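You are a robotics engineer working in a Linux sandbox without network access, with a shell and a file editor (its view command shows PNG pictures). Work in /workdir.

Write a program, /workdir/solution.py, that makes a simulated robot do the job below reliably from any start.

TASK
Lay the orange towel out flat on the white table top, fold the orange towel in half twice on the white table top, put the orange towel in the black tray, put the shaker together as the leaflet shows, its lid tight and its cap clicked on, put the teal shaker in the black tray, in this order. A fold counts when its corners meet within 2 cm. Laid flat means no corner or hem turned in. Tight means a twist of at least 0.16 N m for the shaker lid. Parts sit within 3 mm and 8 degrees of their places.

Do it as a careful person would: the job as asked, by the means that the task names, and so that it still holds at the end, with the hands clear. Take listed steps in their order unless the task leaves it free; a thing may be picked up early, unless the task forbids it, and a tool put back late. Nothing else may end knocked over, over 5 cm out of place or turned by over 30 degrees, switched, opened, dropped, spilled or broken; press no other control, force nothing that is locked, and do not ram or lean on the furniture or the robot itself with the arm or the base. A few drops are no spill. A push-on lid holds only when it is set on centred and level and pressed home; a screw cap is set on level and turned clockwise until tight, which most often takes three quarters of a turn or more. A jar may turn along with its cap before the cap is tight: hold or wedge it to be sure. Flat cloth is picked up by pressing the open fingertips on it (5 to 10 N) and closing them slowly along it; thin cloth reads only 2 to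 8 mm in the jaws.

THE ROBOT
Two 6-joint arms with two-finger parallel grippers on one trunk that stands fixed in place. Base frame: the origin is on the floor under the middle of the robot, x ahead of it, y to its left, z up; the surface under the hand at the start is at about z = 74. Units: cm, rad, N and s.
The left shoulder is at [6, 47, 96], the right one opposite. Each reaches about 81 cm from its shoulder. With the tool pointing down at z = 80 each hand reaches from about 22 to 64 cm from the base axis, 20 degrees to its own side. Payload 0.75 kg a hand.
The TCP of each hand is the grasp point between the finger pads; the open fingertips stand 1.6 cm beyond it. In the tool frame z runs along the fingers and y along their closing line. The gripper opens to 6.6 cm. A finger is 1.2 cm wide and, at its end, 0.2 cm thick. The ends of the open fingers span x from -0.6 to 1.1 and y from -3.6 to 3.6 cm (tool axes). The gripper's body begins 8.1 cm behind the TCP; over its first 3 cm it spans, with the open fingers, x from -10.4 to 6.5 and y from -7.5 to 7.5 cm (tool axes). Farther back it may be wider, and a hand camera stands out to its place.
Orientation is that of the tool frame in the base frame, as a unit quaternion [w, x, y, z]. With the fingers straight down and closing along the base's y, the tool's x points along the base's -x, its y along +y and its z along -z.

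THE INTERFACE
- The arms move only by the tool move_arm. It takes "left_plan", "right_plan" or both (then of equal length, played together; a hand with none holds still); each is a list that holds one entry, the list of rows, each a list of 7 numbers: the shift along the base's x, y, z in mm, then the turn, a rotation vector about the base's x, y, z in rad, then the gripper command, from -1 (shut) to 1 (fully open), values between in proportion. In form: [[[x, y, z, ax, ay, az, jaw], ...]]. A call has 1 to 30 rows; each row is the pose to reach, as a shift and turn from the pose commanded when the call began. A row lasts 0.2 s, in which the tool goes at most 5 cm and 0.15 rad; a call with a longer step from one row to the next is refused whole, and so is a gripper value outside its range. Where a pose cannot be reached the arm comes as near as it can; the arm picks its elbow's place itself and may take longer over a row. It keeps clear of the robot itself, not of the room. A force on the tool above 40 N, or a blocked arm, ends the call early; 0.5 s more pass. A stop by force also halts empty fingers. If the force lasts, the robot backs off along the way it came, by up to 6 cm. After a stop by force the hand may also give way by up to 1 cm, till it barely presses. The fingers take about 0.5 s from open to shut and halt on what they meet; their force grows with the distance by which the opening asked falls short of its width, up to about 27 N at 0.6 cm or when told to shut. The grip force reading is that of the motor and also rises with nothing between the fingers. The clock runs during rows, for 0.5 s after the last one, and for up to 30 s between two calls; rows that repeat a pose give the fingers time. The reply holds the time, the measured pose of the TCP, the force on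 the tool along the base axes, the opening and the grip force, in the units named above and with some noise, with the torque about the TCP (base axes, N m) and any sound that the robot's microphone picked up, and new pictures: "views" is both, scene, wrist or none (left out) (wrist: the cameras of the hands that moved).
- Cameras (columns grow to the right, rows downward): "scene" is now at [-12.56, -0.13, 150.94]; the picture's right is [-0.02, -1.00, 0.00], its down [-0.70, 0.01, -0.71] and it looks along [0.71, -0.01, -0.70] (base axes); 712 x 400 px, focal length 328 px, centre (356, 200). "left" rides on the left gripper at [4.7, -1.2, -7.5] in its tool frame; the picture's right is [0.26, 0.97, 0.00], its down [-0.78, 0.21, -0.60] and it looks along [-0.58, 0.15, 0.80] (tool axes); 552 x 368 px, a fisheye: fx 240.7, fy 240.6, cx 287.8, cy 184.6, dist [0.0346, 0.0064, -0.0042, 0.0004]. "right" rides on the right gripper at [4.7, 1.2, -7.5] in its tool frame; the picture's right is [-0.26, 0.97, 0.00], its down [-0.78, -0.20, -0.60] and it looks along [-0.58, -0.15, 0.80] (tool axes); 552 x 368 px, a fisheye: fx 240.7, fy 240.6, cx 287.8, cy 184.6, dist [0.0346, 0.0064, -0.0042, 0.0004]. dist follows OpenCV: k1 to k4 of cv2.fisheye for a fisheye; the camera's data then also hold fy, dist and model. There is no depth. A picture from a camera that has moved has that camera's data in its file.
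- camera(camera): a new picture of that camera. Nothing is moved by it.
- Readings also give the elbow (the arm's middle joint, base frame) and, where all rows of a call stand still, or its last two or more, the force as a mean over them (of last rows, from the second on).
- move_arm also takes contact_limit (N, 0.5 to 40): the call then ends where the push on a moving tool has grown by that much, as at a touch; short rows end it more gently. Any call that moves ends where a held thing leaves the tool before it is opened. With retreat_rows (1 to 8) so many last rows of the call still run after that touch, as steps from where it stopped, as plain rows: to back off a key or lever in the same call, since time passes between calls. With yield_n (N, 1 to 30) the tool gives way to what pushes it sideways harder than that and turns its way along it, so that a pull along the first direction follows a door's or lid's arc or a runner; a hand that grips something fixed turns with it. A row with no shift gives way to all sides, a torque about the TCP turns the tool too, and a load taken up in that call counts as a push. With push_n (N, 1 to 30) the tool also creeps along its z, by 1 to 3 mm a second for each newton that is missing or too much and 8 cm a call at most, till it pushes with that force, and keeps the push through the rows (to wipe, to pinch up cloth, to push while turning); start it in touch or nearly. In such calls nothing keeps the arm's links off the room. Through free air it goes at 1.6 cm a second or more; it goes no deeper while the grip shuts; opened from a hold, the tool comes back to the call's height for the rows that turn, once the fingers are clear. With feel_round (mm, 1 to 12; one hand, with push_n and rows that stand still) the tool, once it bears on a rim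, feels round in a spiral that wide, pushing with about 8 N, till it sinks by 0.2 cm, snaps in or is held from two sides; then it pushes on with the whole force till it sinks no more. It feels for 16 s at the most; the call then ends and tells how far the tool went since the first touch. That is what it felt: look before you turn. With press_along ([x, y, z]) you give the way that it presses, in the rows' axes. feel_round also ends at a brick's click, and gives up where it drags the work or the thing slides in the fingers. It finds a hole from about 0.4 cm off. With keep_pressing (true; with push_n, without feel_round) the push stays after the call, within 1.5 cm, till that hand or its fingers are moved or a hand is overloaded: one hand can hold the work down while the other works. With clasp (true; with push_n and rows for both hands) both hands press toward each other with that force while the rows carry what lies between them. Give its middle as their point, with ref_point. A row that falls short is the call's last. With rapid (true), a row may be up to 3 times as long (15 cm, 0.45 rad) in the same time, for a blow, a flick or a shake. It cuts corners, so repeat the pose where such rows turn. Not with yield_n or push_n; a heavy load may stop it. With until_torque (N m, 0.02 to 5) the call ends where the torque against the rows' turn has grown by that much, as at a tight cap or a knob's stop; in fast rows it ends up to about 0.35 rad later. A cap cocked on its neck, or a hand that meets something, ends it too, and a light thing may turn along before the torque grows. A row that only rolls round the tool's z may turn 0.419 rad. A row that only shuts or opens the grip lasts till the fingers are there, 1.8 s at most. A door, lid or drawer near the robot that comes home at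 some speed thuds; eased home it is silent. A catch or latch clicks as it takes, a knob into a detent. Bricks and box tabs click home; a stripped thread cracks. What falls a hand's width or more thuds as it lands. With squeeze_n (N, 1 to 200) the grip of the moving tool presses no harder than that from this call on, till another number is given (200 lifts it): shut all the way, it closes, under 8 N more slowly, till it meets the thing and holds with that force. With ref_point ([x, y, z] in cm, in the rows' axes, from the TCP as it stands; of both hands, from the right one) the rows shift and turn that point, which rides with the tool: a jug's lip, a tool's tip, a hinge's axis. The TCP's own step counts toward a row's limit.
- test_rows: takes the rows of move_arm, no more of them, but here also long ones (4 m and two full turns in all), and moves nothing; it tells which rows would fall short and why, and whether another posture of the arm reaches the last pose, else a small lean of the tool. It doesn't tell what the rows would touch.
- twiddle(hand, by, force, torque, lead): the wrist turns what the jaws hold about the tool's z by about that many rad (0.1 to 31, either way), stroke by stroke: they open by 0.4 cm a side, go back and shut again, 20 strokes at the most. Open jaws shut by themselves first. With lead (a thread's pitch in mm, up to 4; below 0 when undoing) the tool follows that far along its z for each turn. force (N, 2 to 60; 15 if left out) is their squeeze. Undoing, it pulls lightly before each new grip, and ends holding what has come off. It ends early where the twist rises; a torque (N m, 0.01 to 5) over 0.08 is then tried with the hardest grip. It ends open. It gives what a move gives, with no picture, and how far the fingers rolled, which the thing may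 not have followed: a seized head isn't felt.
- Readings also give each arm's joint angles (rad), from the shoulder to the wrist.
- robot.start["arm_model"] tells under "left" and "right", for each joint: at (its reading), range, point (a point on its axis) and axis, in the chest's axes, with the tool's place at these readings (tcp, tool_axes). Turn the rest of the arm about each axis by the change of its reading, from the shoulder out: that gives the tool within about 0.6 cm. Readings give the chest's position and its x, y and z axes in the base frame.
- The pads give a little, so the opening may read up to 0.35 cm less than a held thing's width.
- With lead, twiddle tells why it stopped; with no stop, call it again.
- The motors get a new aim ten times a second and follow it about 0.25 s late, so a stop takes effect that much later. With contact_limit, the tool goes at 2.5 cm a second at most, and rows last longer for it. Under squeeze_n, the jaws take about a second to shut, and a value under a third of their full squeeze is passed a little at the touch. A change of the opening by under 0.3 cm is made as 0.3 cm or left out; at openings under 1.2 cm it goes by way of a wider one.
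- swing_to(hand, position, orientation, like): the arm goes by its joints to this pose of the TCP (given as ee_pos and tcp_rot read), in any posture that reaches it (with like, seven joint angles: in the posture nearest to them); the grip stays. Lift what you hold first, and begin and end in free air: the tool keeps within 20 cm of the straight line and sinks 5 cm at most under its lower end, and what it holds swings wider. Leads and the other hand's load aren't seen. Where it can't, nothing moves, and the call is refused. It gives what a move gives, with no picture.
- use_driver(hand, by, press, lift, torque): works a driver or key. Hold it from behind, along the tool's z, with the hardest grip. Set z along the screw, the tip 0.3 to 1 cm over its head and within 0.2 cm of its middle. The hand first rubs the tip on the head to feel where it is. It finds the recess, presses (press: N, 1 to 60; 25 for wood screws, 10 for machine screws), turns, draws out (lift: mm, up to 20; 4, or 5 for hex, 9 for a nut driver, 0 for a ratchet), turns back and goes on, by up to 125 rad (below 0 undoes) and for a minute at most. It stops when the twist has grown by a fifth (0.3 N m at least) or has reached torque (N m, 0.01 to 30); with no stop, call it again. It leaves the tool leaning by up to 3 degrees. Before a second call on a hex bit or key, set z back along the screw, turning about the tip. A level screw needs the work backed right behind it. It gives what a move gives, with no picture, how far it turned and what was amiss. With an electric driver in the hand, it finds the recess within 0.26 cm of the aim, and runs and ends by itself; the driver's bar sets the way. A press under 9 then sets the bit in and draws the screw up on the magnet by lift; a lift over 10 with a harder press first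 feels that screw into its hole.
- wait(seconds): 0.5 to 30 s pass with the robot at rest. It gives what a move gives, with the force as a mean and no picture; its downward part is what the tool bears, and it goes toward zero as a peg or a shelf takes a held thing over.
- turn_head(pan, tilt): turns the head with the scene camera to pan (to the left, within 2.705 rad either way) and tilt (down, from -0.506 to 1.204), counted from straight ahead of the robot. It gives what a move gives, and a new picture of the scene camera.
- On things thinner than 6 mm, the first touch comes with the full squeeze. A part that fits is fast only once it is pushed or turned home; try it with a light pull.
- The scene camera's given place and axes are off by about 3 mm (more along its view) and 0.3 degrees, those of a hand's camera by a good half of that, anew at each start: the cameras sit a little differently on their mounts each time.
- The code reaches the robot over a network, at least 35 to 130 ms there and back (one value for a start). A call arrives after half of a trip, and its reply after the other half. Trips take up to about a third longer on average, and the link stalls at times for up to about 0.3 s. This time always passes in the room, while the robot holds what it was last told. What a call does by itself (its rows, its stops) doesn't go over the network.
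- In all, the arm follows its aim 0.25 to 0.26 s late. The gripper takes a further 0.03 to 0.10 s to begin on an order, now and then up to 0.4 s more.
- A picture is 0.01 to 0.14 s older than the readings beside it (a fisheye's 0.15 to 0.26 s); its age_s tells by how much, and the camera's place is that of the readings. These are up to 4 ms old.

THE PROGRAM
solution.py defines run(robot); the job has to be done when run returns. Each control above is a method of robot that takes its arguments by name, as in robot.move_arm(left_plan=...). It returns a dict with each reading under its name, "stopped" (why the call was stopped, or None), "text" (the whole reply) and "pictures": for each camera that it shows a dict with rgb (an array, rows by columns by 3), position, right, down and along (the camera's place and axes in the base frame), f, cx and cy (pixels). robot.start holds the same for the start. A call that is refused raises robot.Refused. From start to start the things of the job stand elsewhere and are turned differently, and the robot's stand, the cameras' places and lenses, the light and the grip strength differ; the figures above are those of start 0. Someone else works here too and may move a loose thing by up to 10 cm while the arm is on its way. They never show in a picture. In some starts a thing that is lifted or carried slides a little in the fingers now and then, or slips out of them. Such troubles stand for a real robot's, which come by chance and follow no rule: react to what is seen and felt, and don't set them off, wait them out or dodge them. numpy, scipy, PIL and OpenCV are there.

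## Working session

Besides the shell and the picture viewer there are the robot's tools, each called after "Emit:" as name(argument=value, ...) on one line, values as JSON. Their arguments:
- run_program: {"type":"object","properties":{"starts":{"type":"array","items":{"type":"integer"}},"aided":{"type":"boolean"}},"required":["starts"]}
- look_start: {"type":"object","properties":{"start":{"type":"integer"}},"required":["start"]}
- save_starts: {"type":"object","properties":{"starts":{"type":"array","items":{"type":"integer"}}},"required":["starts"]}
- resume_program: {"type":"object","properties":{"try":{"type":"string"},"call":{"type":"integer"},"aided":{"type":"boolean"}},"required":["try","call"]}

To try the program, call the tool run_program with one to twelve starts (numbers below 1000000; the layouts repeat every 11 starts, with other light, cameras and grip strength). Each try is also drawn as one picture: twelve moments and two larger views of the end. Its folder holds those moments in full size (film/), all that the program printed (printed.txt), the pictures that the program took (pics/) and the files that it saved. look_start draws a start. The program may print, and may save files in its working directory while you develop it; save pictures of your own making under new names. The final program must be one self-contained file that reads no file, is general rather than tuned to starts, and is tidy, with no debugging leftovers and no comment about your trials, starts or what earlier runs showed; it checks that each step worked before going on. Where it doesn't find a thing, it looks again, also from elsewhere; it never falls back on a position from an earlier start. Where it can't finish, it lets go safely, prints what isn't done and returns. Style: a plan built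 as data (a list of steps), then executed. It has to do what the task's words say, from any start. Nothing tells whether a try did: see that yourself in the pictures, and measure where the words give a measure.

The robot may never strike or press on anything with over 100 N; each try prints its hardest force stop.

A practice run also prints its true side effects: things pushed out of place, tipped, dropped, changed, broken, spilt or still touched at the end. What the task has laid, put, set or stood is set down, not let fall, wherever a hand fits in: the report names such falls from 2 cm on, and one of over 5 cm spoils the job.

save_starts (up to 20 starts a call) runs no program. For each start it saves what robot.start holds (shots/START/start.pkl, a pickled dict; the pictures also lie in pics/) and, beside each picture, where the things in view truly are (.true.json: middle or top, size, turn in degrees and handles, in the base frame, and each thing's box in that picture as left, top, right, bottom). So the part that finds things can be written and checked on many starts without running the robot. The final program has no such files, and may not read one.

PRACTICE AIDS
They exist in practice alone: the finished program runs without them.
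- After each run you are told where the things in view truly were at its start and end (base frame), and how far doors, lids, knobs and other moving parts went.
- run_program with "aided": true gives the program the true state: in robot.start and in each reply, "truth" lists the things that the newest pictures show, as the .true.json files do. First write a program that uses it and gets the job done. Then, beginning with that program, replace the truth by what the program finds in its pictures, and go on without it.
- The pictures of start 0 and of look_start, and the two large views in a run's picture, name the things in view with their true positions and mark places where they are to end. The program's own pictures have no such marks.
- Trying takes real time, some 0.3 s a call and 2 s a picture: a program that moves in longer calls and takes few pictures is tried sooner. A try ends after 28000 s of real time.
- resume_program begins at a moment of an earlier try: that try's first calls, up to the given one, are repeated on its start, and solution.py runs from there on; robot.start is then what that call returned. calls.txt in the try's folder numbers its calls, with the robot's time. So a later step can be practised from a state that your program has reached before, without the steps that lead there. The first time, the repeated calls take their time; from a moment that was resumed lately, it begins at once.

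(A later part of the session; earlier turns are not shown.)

```bash
cd /workdir; wc -l src/*.py dev/*.py | tail -40; cat src/g_cloth.py
```

```text
   170 src/a_core.py
   410 src/b_rig.py
   231 src/c_see.py
   223 src/d_bench.py
   192 src/e_parts.py
   153 src/f_towel.py
   469 src/g_cloth.py
   409 src/h_shaker.py
   108 src/i_plan.py
    35 dev/base0.py
    62 dev/base1.py
    17 dev/brief.py
     3 dev/build.py
    13 dev/cam0.py
    46 dev/common.py
    19 dev/dry.py
     5 dev/ed.py
    90 dev/harness.py
     7 dev/last.py
    41 dev/lib.py
    20 dev/mos.py
     8 dev/pairs.py
     5 dev/show.py
    52 dev/tw.py
     8 dev/two.py
    41 dev/x1.py
     7 dev/x10.py
    17 dev/x11.py
    19 dev/x2.py
    11 dev/x3.py
     6 dev/x4.py
    81 dev/x5.py
     7 dev/x6.py
     3 dev/x7.py
    97 dev/x7_old.py
     9 dev/x8.py
    11 dev/x9.py
  3105 total


# ---------------------------------------------------------------- handling the towel

WORK = Grid((22, 80), (-60, 42), 0.2)


class Pinch:
    """How a hand takes hold of cloth: where its fingertips meet, and from which opening.

    At an edge one finger rests on the cloth; the hand shifts by `pin` as it closes,
    so that this finger stays put while the other sweeps the hem up.
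    """

    def __init__(self, spot, R, opening, pin):
        self.spot, self.R, self.opening, self.pin = spot, R, opening, pin

    def start(self):
        """The TCP when the open fingertips just touch the table."""
        p = self.spot - self.pin - self.R @ TIPS
        return p + (TABLE - lowest_tip(p, self.R, self.opening)) * UP

    def overhang(self, bench):
        """How far the hand stands out behind the towel's stretch, where the leaflet leans back."""
        points = hand_points(self.start(), self.R, self.opening) - bench.zone()
        return (points[:, 0] - 0.3 * points[:, 2]).max() - TOWEL[1] - 2.5

    def fits(self, bench, arm):
        points = hand_points(self.start(), self.R, self.opening)
        return (all(arm.reaches(self.start() + up * UP, self.R, 0.6) for up in (-0.6, 7.0))
                and bench.room(points).min() > 0.5 and bench.off_tray(points[points[:, 2] < TABLE + 4]).min() > 0.2)


def corner_pinch(bench, arm, corner):
    """The best way for this hand to take the corner, with its cost; None if there is none."""
    options, outward = [], arm.outward(corner.point)
    for off in range(-180, 180, 15):
        yaw = bearing(corner.inward) + off
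        swing = abs(wrap(yaw - outward))
        closing = heading(yaw + 90) * np.sign(heading(yaw + 90) @ corner.inward)
        edgewise = min(1.0, 1.42 * closing @ corner.inward)
        for lean in range(0, 37 if swing < 40 else 13, 4) if swing < 150 else ():
            pinch = Pinch(corner.point + (1.8 + 0.7 * edgewise) * corner.inward,
                          tool(yaw, lean, yaw + 180 * (swing > 90)), 5.5 - 1.9 * edgewise, 1.2 * edgewise * closing)
            if pinch.fits(bench, arm):
                options.append((0.01 * lean + 0.001 * swing + 0.001 * abs(off) + 0.3 * (off % 45 > 0) + 0.3 * edgewise
                                + 0.1 * max(pinch.overhang(bench), 0), pinch))
                break
    return min(options, key=lambda option: option[0], default=None)


def hem_pinch(bench, arm, corner, inward):
    """A pinch across the long hem, just beside this hand's corner of it; None if there is none."""
    along = np.cross(UP, inward) * -arm.sign * np.sign(inward[0])
    pinches = (Pinch(corner + 2.0 * inward + 1.5 * along, tool(bearing(along), lean), 3.6, 1.2 * inward)
               for lean in range(0, 30, 2))
    return next((pinch for pinch in pinches if pinch.fits(bench, arm)), None)


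def has_cloth(arm):
    return 0.1 < arm.opening < 3.0


def hover(job, pinches):
    """Bring the open hands over their pinches and give what their cameras see."""
    for arm, pinch in pinches.items():
        job.bench.go(arm, pinch.start() + 6 * UP, pinch.R, opening=FULL_OPENING)
    return {arm: job.rig.look(arm) for arm in pinches}


def corner_near(view, point, inward, height=CLOTH):
    """The corner that a close view shows at about this place, or None."""
    corners = [corner for corner in Outline(view, Grid.around(point, 11), height).corners()
               if corner.inward @ inward > 0.8 and norm(corner.point - point) < 2.5]
    return min(corners, key=lambda corner: corner.flaw, default=None)


def pinch_up(job, pinches):
    """Press the open fingertips on the cloth, close them slowly and lift; tell whether all hands hold it."""
    rig = job.rig
    for arm, pinch in pinches.items():
        rig.move(arm, pinch.start() + 1.5 * UP, pinch.R, opening=pinch.opening)
    rig.follow({arm: [(pinch.start() + 1.5 * UP, pinch.R)] for arm, pinch in pinches.items()})
    rig.follow({arm: [(pinch.start() - 0.6 * UP, pinch.R)] for arm, pinch in pinches.items()}, speed=2, free=False)
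    for _ in range(3):
        shut = min(1 - arm.opening / pinch.opening for arm, pinch in pinches.items())
        shares = np.minimum(1, np.arange(max(shut, 0) + 0.1, 1.25, 0.1))
        if rig.send({arm: (arm.aims([(pinch.start() - 0.6 * UP + share * pinch.pin, pinch.R, None) for share in shares]),
                           [jaw_for(pinch.opening * (1 - share)) for share in shares])
                     for arm, pinch in pinches.items()}, free=False, squeeze_n=200):
            break
    rig.follow({arm: [(arm.p + 2.5 * UP, arm.R)] for arm in pinches}, speed=5)
    return all(has_cloth(arm) for arm in pinches)


def let_go(job, arms, opening=4.5, onward=np.zeros(3)):
    """Open slowly, the lower finger keeping its height, then slip out from under the hem and rise."""
    shares = np.arange(1, 7) / 6
    job.rig.send({arm: (arm.aims([(arm.p + share * (opening / 2 * abs(arm.R[2, 1]) * UP + 0.5 * onward), arm.R, None)
                                  for share in shares]), [jaw_for(share * opening) for share in shares])
                  for arm in arms})
    job.rig.follow({arm: [arm.reaching(arm.tips + out * onward + up * UP, arm.R) for out, up in ((2.0, 1), (2.5, 6))]
                    for arm in arms}, speed=4)


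def tow(job, routes, speed=8.0):
    """Move hands that hold cloth."""
    if not job.rig.follow(routes, speed=speed) or not all(has_cloth(arm) for arm in routes):
        raise Trouble("the towel slipped from the fingers")


def survey(job, height=CLOTH):
    """The towel's outline with both hands out of the picture."""
    job.bench.park()
    return Outline(job.rig.scene(), WORK, height)


def take_corners(job, corners):
    """Pinch a corner with each of these hands, aiming anew from close by."""
    def pinches():
        options = {arm: corner and corner_pinch(job.bench, arm, corner) for arm, corner in corners.items()}
        if not all(options.values()):
            raise Trouble("a corner of the towel cannot be got at")
        return {arm: option[1] for arm, option in options.items()}

    for _ in range(3):
        corners = {arm: Outline(view, Grid.around(corners[arm].point, 12)).tip(-corners[arm].inward, corners[arm].point)
                   for arm, view in hover(job, pinches()).items()}
        pinch_up(job, pinches())
        for arm, corner in corners.items():
            job.twists[arm] = wrap(bearing(-arm.R[:, 0]) - bearing(corner.inward))
        corners = {arm: corner for arm, corner in corners.items() if not has_cloth(arm)}
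        if not corners:
            return
    raise Trouble("a corner of the towel was missed")


def take_hem(job, ends, inward):
    """Pinch a long hem beside both of its corners, aiming anew from close by."""
    def pinches():
        options = {arm: hem_pinch(job.bench, arm, point, inward) for arm, point in ends.items()}
        if not all(options.values()):
            raise Trouble("a hem of the towel cannot be got at")
        return options

    across = unit(ends[job.rig.left] - ends[job.rig.right])
    seen = {arm: corner_near(view, ends[arm], unit(inward - arm.sign * across))
            for arm, view in hover(job, pinches()).items()}
    if not all(seen.values()):
        raise Trouble("a corner of the towel is not where it was seen")
    ends = {arm: corner.point for arm, corner in seen.items()}
    if not pinch_up(job, pinches()):
        raise Trouble("a hem of the towel was missed")
    job.twists = {arm: -45 * arm.sign for arm in ends}


# ---------------------------------------------------------------- spreading the towel

def zone_point(bench, x, y, z):
    """A point counted from the middle of the near edge of the towel's stretch."""
    return bench.zone() + [x, TOWEL[0] / 2 + y, z]


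def true_corners(outline, flaw=1.2):
    return sorted((corner for corner in outline.corners() if corner.flaw < flaw), key=lambda corner: corner.flaw)


def trail(job, arm):
    """Hang the towel from one hand and trail its lowest point, always a corner, onto the table; give that."""
    side = arm.sign
    hang, way = at((job.bench.zone()[0] + 7, -13 * side), TABLE), heading(70 * side)

    def over(along, up):
        return arm.touching(hang + along * way + up * UP)

    first = at(arm.tips + 4 * side * heading(90), max(arm.tips[2] + 12, TABLE + 14))
    tow(job, {arm: [arm.touching(first), over(22, 46), over(12, 57), over(0, 57)]}, speed=11)
    job.rig.call("wait", seconds=1.5)
    spots, cloth, _ = hanging(job.rig.scene(), arm.tips, heading(bearing(hang)))
    length = np.clip(arm.tips[2] - spots[cloth][:, 2].min(initial=arm.tips[2]), 30, 52)
    tow(job, {arm: [over(0, length + 1), over(12, length - 4), over(32, length - 19)]})
    return Outline(job.rig.scene(), WORK).tip(-way)


def tow_abreast(job, places, span, way, speed=8.0):
    """Move both hands through (x, z, lean), each turned as its corner will lie: the cloth between (0) or beyond (1)."""
    routes = {arm: [] for arm in job.rig.arms}
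    for arm, (x, z, *lean) in itertools.product(routes, places):
        point = zone_point(job.bench, x, arm.sign * span / 2, z)
        swing = wrap(job.twists[arm] - arm.sign * (90 - 45 * way) - arm.outward(point))
        routes[arm].append(arm.touching(point, arm.outward(point) + np.clip(swing, -150, 150), *lean))
    tow(job, routes, speed)


def stretch(job, way):
    """Lift the towel with both hands and part them until it is taut; give how far apart they then are."""
    left, right = job.rig.arms
    tow(job, {arm: [(arm.p + max(TABLE + 9 - arm.tips[2], 0) * UP, arm.R)] for arm in job.rig.arms})
    apart = norm((left.tips - right.tips)[:2])
    for span in (26.0, 29.0, 32.0, 35.0, 37.5, 39.5, 41.0, 42.5, 44.0, 46.5, 49.0, 51.0, 52.5):
        if span > min(apart - 3, 37):
            tow_abreast(job, [(18, 31.5)], span, way)
            apart = norm(left.tips - right.tips)
            if apart < span - 0.9:
                break
    return apart


def lay_tips(job):
    """Trail the two corners that hang from the taut diagonal onto the table, the nearer one on top.

    That corner ends a long hem from the farther hand, so the other hand lets go to take it.
    """
    left, right = job.rig.arms
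    middle, span = (left.tips + right.tips) / 2, norm(left.tips - right.tips) - 0.5
    job.rig.call("wait", seconds=1.5)
    arm = left if front_flap(job.rig.scene(), middle) > 0 else right
    tow_abreast(job, [(-3.0, 30.0)], span, 0)
    job.rig.call("wait", seconds=1.0)
    tow_abreast(job, [(-2.5, 25.0), (7.0, 20.5), (20.0, 13.5)], span, 0)
    tow(job, {arm: [arm.touching(zone_point(job.bench, 27.0, 18.0 * arm.sign, 2.5), -90 * arm.sign)]}, speed=6)
    let_go(job, [arm])
    job.bench.park(arm)
    return {arm: Outline(job.rig.scene(), WORK).tip(heading(180 - 25 * arm.sign))}


def lay(job, lean):
    """Draw the held hem taut, touch the lower one down and draw the held one on over it, toward the robot."""
    span = stretch(job, 1) - 0.3
    if not TOWEL[0] - 9 < span < TOWEL[0] + 1:
        raise Trouble("the hands do not hold a long hem")
    inside = max((TOWEL[0] - span) / 2, 1.0)
    length, end = TOWEL[1] - inside, inside - 0.8 + 0.04 * lean
    touch = end + length + 3.0
    tow_abreast(job, [(touch + 4, length + 4)], span, 1, speed=7)
    job.rig.call("wait", seconds=1.5)
    tow_abreast(job, [(touch + 4, length + 2), (touch - 9, length - 4), (end + 4, 2.8, lean), (end, 1.0, lean)], span, 1)
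    let_go(job, job.rig.arms, 4.5, heading(180) * (lean > 0))


def hold_diagonal(job, outline):
    """Get two opposite corners into the hands and draw the towel taut between them."""
    rig, bench = job.rig, job.bench
    corners = true_corners(outline, 2.0) + [outline.tip(heading(way)) for way in range(0, 360, 30)]
    options = [(corner.flaw + option[0] + 0.3 * (arm is rig.left), arm, corner) for arm in rig.arms
               for corner in corners if corner for option in [corner_pinch(bench, arm, corner)] if option]
    if not options:
        raise Trouble("no edge of the towel can be got at")
    _, arm, corner = min(options, key=lambda option: option[0])
    take_corners(job, {arm: corner})
    for _ in range(3):
        other = rig.other(arm)
        take_corners(job, {other: trail(job, arm)})
        if stretch(job, 0) > np.hypot(*TOWEL) - 4.5:
            return
        tow_abreast(job, [(14, 31.5)], 24, 0)
        rig.grip([arm], 4.5, rows=6)
        bench.park(arm)
        arm = other
    raise Trouble("no opposite corners of the towel came to hand")


def clean_hems(job, outline):
    """The long hems that can be taken as the towel lies, the near one first: (ends, the way inward)."""
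    (left, right), corners = job.rig.arms, outline.four_corners()
    for a, b, way in ((corners[0], corners[3], 1), (corners[1], corners[2], -1)):
        if a and b and TOWEL[0] - 2.1 < norm(a.point - b.point) < TOWEL[0] + 1.2 and a.point[1] > b.point[1] + 35:
            ends, inward = {left: a.point, right: b.point}, way * np.cross(unit(a.point - b.point), UP)
            if all(hem_pinch(job.bench, arm, point, inward) for arm, point in ends.items()):
                yield ends, inward


def spread(job):
    """Get the ends of a long hem into the hands and lay the towel down from them."""
    outline = survey(job)
    hem = next(clean_hems(job, outline), None) if job.relaid < 3 else None
    job.relaid = job.relaid + 1 if hem else 0
    if hem:
        take_hem(job, *hem)
    else:
        hold_diagonal(job, outline)
        take_corners(job, lay_tips(job))
    lay(job, 25 if hem else 0)


def sides(box):
    return np.linalg.norm(box - np.roll(box, -1, 0), axis=1)


def axes_of(box):
    """The ways ahead and to the left along the towel."""
    across = unit(box[0] + box[1] - box[2] - box[3])
    return np.cross(across, UP), across


def measures(outline, depth, length):
    """Whether the outline is an oblong whose sides lie within these limits."""
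    box = outline.box()
    return box is not None and all(low < side < high for side, (low, high) in zip(sides(box), [depth, length] * 2))


def is_flat(job):
    outline = survey(job)
    return (measures(outline, (28.0, 30.5), (42.5, 45.8)) and outline.area > 1245
            and job.bench.off_zone(outline.box()).max() < 3.5 and job.bench.inset_at(outline.box()).min() > 0.5)


def drop_cloth(job):
    """Lower whatever cloth the hands hold onto the table and let it go."""
    arms = [arm for arm in job.rig.arms if has_cloth(arm)]
    high = [arm for arm in arms if arm.tips[2] > TABLE + 6]
    if high:
        job.rig.follow({arm: [arm.touching(zone_point(job.bench, x, 12 * arm.sign * (len(arms) - 1), z))
                              for x, z in ((22, min(arm.tips[2] - TABLE, 25)), (6, 3))] for arm in high}, speed=8)
    if arms:
        let_go(job, arms)


# ---------------------------------------------------------------- folding the towel

SKEW = 1.0                # the first fold's upper layer lies this far left, as the second fold takes up less of it
SIDE = 6.6
LEAN2 = 55
LEAN3 = 25


class Flap:
    """The part of the towel that a hand turns over onto a corner."""

    def __init__(self, arm, corner, onward, inward, aside, half, layers, leans):
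        self.arm, self.corner, self.layers = arm, corner, layers
        self.onward, self.inward = onward, inward       # the way the flap goes, and along its hem from the corner
        self.aside, self.half = aside, half             # from the corner to the fingers, and to the fold
        self.leans = leans                              # of the hand: over the fold, halfway down, at the end
        self.reach = half - 3.2                         # the cloth between the fold and the fingertips

    def pose(self, along, up, lean):
        point = self.corner + self.aside * self.inward + (along - self.half) * self.onward + up * UP
        return self.arm.touching(point, bearing(self.inward), lean, bearing(-self.onward))

    def rising(self):
        arc = ((-0.75, 0.35, 0.0), (-0.55, 0.65, 0.0), (-0.3, 0.85, 0.5), (0.0, 0.95, 1.0))[self.layers - 1:]
        return [self.pose(along * self.reach, up * self.reach, share * self.leans[0]) for along, up, share in arc]

    def halfway(self):
        reach = self.reach + 1.2 * self.layers
        return [self.pose(0.55 * reach, 0.6 * reach, self.leans[1])]

    def falling(self):
        return [self.pose(0.85 * self.reach, 0.3 * self.reach + 0.6 * self.layers, 0.8 * self.leans[2]),
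                self.pose(self.reach + 0.3, 0.6 + 0.8 * self.layers, self.leans[2])]

    def excess(self, view):
        """Find the corner anew, and tell by how much the part that lies still exceeds a half."""
        grid = Grid.around(self.corner - 0.5 * self.half * self.onward, 0.5 * self.half + 9)
        corner = Outline(view, grid, self.layers * CLOTH).tip(unit(self.onward - self.inward), self.corner)
        fold = Outline(view, grid, 2 * self.layers * CLOTH).tip(unit(-self.onward - 0.5 * self.inward),
                                                                self.corner - self.half * self.onward)
        if corner is None or fold is None:
            return 0.0
        self.corner = corner.point
        return (corner.point - fold.point) @ self.onward - self.half


def turn_over(job, flaps, view_for):
    """Lift the flaps over, roll the fold on until it halves the towel, and lay them down."""
    tow(job, {flap.arm: flap.rising() for flap in flaps}, speed=6)
    for flap in flaps:
        flap.excess(view_for(flap.arm))
    for _ in range(4):
        tow(job, {flap.arm: flap.halfway() for flap in flaps}, speed=5)
        excesses = [flap.excess(view_for(flap.arm)) for flap in flaps]
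        for flap, excess in zip(flaps, excesses):
            flap.reach += excess if max(excesses) < 0.15 else np.clip(0.9 * excess, 0, 1.5)
        if max(excesses) < 0.15:
            break
    tow(job, {flap.arm: flap.falling() for flap in flaps}, speed=5)
    let_go(job, [flap.arm for flap in flaps], 3.0 + 0.5 * flaps[0].layers, flaps[0].onward)


def seen_box(job, layers):
    box = survey(job, layers * CLOTH).box()
    if box is None:
        raise Trouble("the towel's corners are not to be made out")
    return box


def fold_lengthwise(job):
    """Both hands take the far corners and lay them on the near ones."""
    rig, box = job.rig, seen_box(job, 1)
    ahead, across = axes_of(box)
    take_hem(job, {rig.left: box[1], rig.right: box[2]}, -ahead)
    outline = Outline(rig.scene(), WORK)
    flaps = []
    for arm, point in ((rig.left, box[0]), (rig.right, box[3])):
        corner = outline.tip(unit(arm.sign * across - ahead), point)
        flaps.append(Flap(arm, corner.point if corner else point, -ahead, -arm.sign * across, 1.55 - arm.sign * SKEW,
                          14.5, 1, (0, 14, 28)))
    turn_over(job, flaps, rig.look)


def is_strip(job):
    return measures(survey(job, 2 * CLOTH), (13.4, 15.3), (42.5, 46.3))


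def take_end(job, corner, ahead, inward, side, layers):
    """Pinch all layers of an end of the folded towel, so far from its near corner, aiming anew from close by."""
    arm, depth, opening = job.rig.right, 1.8 + 0.25 * layers, 2.4 + 0.9 * layers

    def pinch(point):
        for lean in range(0, 31, 3):
            R = turn(np.cross(ahead, UP), lean) @ tool(bearing(ahead), 12, bearing(inward))
            option = Pinch(point + side * ahead + depth * inward, R, opening, 0.57 * depth * inward)
            if option.fits(job.bench, arm):
                return {arm: option}
        raise Trouble("the end of the towel cannot be got at")

    seen = corner_near(hover(job, pinch(corner))[arm], corner, unit(ahead + inward), layers * CLOTH)
    if seen is None:
        raise Trouble("the end of the towel is not where it was seen")
    if not pinch_up(job, pinch(seen.point)) or arm.opening < 0.19 * layers:
        raise Trouble("the end of the towel was missed")


def fold_crosswise(job):
    """The right hand takes the strip's end, draws the other end within its reach, and lays the one on the other."""
    rig, arm, box = job.rig, job.rig.right, seen_box(job, 2)
    ahead, across = axes_of(box)
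    take_end(job, box[3], ahead, across, SIDE, 2)
    start = at(arm.tips, TABLE)
    tow(job, {arm: [arm.touching(start - back * across + up * UP, bearing(ahead))
                    for back, up in ((1, 6), (7, 10), (18, 12))]}, speed=6)
    corner = Outline(rig.scene(), WORK, 2 * CLOTH).tip(unit(across - ahead), box[0] - 20 * across)
    if corner is None:
        raise Trouble("the left end of the towel is not to be seen")
    turn_over(job, [Flap(arm, corner.point, across, ahead, SIDE - 0.3, 22.0, 2, (LEAN2, LEAN2, 18))], lambda _: rig.scene())


def is_folded(job):
    return measures(survey(job, 3 * CLOTH), (13.4, 16.3), (20.5, 23.5))


def stow_towel(job):
    """Lift the folded towel by its open end, which keeps the layers together, and lay it in the near half of the tray."""
    rig, bench, arm, box = job.rig, job.bench, job.rig.right, seen_box(job, 3)
    bench.find_tray(rig.scene())
    ahead, across = axes_of(box)
    take_end(job, box[0], ahead, -across, 6.3, 4)
    start = at(arm.tips, TABLE)
    tow(job, {arm: [arm.touching(start - over * across + up * UP, bearing(ahead))
                    for over, up in ((1.5, 8), (7, 17), (14, 26))]}, speed=6)

    def over_tray(places, speed):
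        middle, along, length, _ = bench.tray
        end = middle - (length / 2 - 7.0) * heading(along)
        tow(job, {arm: [arm.touching(end + out * heading(along) + up * UP, along + 90, lean, along)
                        for out, up, lean in places]}, speed)

    bench.follow_tray(rig.scene())
    over_tray([(22, 26, 0)], 8)
    rig.call("wait", seconds=1.5)
    over_tray([(22, 22, 0), (15, 17.5, 10), (6, 9, 25), (0, 2.6, LEAN3)], 6)
    let_go(job, [arm], 4.5, -0.7 * heading(bench.tray[1]))


def towel_in_tray(job):
    outline = survey(job, TRAY_FLOOR + 3 * CLOTH)
    job.bench.find_tray(job.rig.scene())
    return 270 < outline.area < 420 and job.bench.off_tray(outline.points).max() < 0
```

```bash
cd /workdir; cat src/f_towel.py
```

```text
# ---------------------------------------------------------------- seeing the towel

CLOTH = 0.45              # the thickness of the towel
WORK = Grid((22, 80), (-62, 42), 0.2)


class Corner:
    """A square corner of the towel's outline, with the two hems that leave it."""

    def __init__(self, point, hems, flaw):
        self.point, self.hems, self.flaw = point, hems, flaw
        self.inward = unit(hems[0] + hems[1])


def line_through(points):
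    middle = points.mean(0)
    way = np.linalg.eigh((points - middle).T @ (points - middle))[1][:, -1]
    return middle, way, float(np.sqrt((np.cross(points - middle, way) ** 2).sum(1).mean()))


def crossing(a, a_way, b, b_way):
    return a + a_way * np.cross(b - a, b_way)[2] / np.cross(a_way, b_way)[2]


class Outline:
    """The towel's silhouette in one view, as if it all lay at one height."""

    def __init__(self, bench, view, grid=WORK, height=CLOTH):
        labels, z = labelled(view), TABLE + height
        self.grid = grid
        orange = (grid.seen(view, labels == ORANGE, z) > 0.5).astype(np.uint8)
        warmth = cv2.GaussianBlur(grid.seen(view, view.rgb @ [1.0, 0.0, -1.0], z), (0, 0), 1.0)
        warmer = 2 * warmth > cv2.dilate(warmth, disc(5)) + cv2.erode(warmth, disc(5))
        self.cells = ndimage.binary_fill_holes(largest(
            cv2.erode(orange, disc(1)) | cv2.dilate(orange, disc(2)) & warmer))
        self.area = self.cells.sum() * grid.step ** 2
        self.points, self.true = np.zeros((0, 3)), np.zeros(0, bool)
        if self.area > 10:
            cells = self.cells.astype(np.uint8)
            self.points = grid.place(cv2.findContours(cells, cv2.RETR_EXTERNAL, cv2.CHAIN_APPROX_NONE)[0][0][:, 0])
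            on_table, on_tray = (grid.seen(view, cv2.erode(np.isin(labels, hiding, invert=True).astype(np.uint8), disc(3)), z)
                                 for hiding in ((BLACK, TEAL, HIDDEN), (TEAL, HIDDEN)))
            in_sight = np.where(bench.off_tray(grid.points) < 1.5, on_tray, on_table)
            self.true = grid.value(np.pad(in_sight[2:-2, 2:-2], 2), self.points) > 0.9

    def corners(self, hem=4.5):
        """The square corners whose two hems run straight over open table."""
        count, span = len(self.points), int(hem / self.grid.step / 1.1)
        if count < 4 * span:
            return []
        before, after = (unit(np.roll(self.points, k, 0) - self.points) for k in (span, -span))
        sharp = (before * after).sum(1) - 9 * (np.cross(before, after)[:, 2] > 0)
        found = []
        for k in np.nonzero((sharp == ndimage.maximum_filter1d(sharp, span, mode="wrap")) & (sharp > -0.6))[0]:
            stretches = [(k + way * np.arange(span // 5, span)) % count for way in (-1, 1)]
            if min(self.true[s].mean() for s in stretches) < 0.6:
                continue
            (a, a_way, a_rough), (b, b_way, b_rough) = (line_through(self.points[s[self.true[s]]]) for s in stretches)
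            if abs(a_way @ b_way) > 0.55:
                continue
            point = crossing(a, a_way, b, b_way)
            hems = unit([a - point, b - point])
            blunt = np.linalg.norm(self.points - point, axis=1).min()
            flaw = 1.5 * abs(hems[0] @ hems[1]) + 3 * max(a_rough, b_rough) + 0.7 * blunt
            if all(norm(point - other.point) > 2 for other in found):
                found.append(Corner(point, hems, flaw))
        return found

    def tip(self, way, near=None):
        """The spot of the outline that sticks out farthest this way, taken as a corner; None if none is seen."""
        points = self.points[self.true]
        if near is not None:
            points = points[np.linalg.norm(points - near, axis=1) < 7]
        if len(points) < 10:
            return None
        point = points[np.argmax(points @ way)]
        square = [corner for corner in self.corners() if norm(corner.point - point) < 2 and corner.flaw < 1.2]
        if square:
            return square[0]
        cloth = self.grid.points[self.cells]
        inward = bearing((cloth[np.linalg.norm(cloth - point, axis=1) < 5] - point).mean(0))
        return Corner(point, [heading(inward - 45), heading(inward + 45)], 2.0)

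    def edge(self, point, way):
        """Where the outline ends this way, on the line through this point; None if that is not seen."""
        points = self.points[self.true] - at(point, TABLE)
        along = points @ way
        along = along[(abs(np.cross(points, way)[:, 2]) < 1.2) & (abs(along) < 4)]
        return at(point, TABLE) + np.percentile(along, 80) * way if len(along) > 4 else None

    def rectangle(self):
        """The four-sided figure that fits the outline, near left corner first, then clockwise from above."""
        if self.area < 100:
            return None
        box = self.grid.place(cv2.boxPoints(cv2.minAreaRect(cv2.findNonZero(self.cells.astype(np.uint8)))))
        middle = box.mean(0)
        box = np.array(sorted(box, key=lambda p: -(bearing(p - middle) - 179) % 360))
        points = self.points[self.true]
        for band in (2.0, 0.8):
            lines = []
            for a, b in zip(box, np.roll(box, -1, 0)):
                along, off = (points - a) @ unit(b - a), abs(np.cross(points - a, unit(b - a))[:, 2])
                near = points[(off < band) & (along > 1) & (along < norm(b - a) - 1)]
                lines.append(line_through(near)[:2] if len(near) > 15 else (a, unit(b - a)))
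            box = np.array([crossing(*lines[k - 1], *lines[k]) for k in range(4)])
        return box

    def four_corners(self):
        """The corners of that figure as the outline itself shows them; None where it shows no square one."""
        box, corners = self.rectangle(), self.corners()
        return [min((corner for corner in corners if norm(corner.point - point) < 4 and corner.flaw < 1.2),
                    key=lambda corner: corner.flaw, default=None) for point in box] if box is not None else [None] * 4

    def box(self):
        """The places of the four corners, or None unless all are seen."""
        corners = self.four_corners()
        return np.array([corner.point for corner in corners]) if all(corners) else None


def hanging(scene, point, facing):
    """The towel where it hangs in the upright plane through this point: spots, which are cloth, their brightness."""
    across, up = np.meshgrid(np.arange(-24, 24, 0.2), np.arange(TABLE - point[2] - 4, 0, 0.2))
    spots = point + across[..., None] * np.cross(UP, facing) + up[..., None] * UP
    pixels = scene.project(spots)
    cloth = scene.sample(largest(labelled(scene) == ORANGE).astype(np.float32), pixels) > 0.5
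    return spots, cloth, np.log(scene.sample(scene.rgb[..., 0].astype(np.float32), pixels) + 1)


def front_flap(scene, middle):
    """To which side (+1 left, -1 right) the front one of the two flaps under the taut diagonal hangs.

    The front flap's hem runs on as a line beyond the notch between the two tips.
    """
    _, cloth, light = hanging(scene, middle, heading(0))
    low = np.where(cloth.any(0), cloth.argmax(0), len(cloth))
    half = len(low) // 2
    tips = np.array([np.argmin(low[:half]), half + np.argmin(low[half:])])
    notch = tips[0] + np.argmax(low[tips[0]:tips[1] + 1])
    if low[notch] - low[tips].max() < 10:
        return 1 if np.argmin(low) > half else -1
    rise, run = np.gradient(cv2.GaussianBlur(light, (0, 0), 1.0))
    inside = cv2.erode(cloth.astype(np.uint8), disc(4))

    def line(way, offset):
        (dx, dy, _), steps = heading(way), np.arange(8, 45)
        cells = [low[notch] + steps * dy + offset * dx, notch + steps * dx - offset * dy]
        return abs(ndimage.map_coordinates((rise * dx - run * dy) * inside, cells, order=1).mean())

    strengths = [max(line(bearing([notch - tip, low[notch] - low[tip]]) + off, offset)
                     for off in range(-12, 13, 2) for offset in range(-3, 4)) for tip in tips]
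    return 1 if strengths[1] > strengths[0] else -1
```

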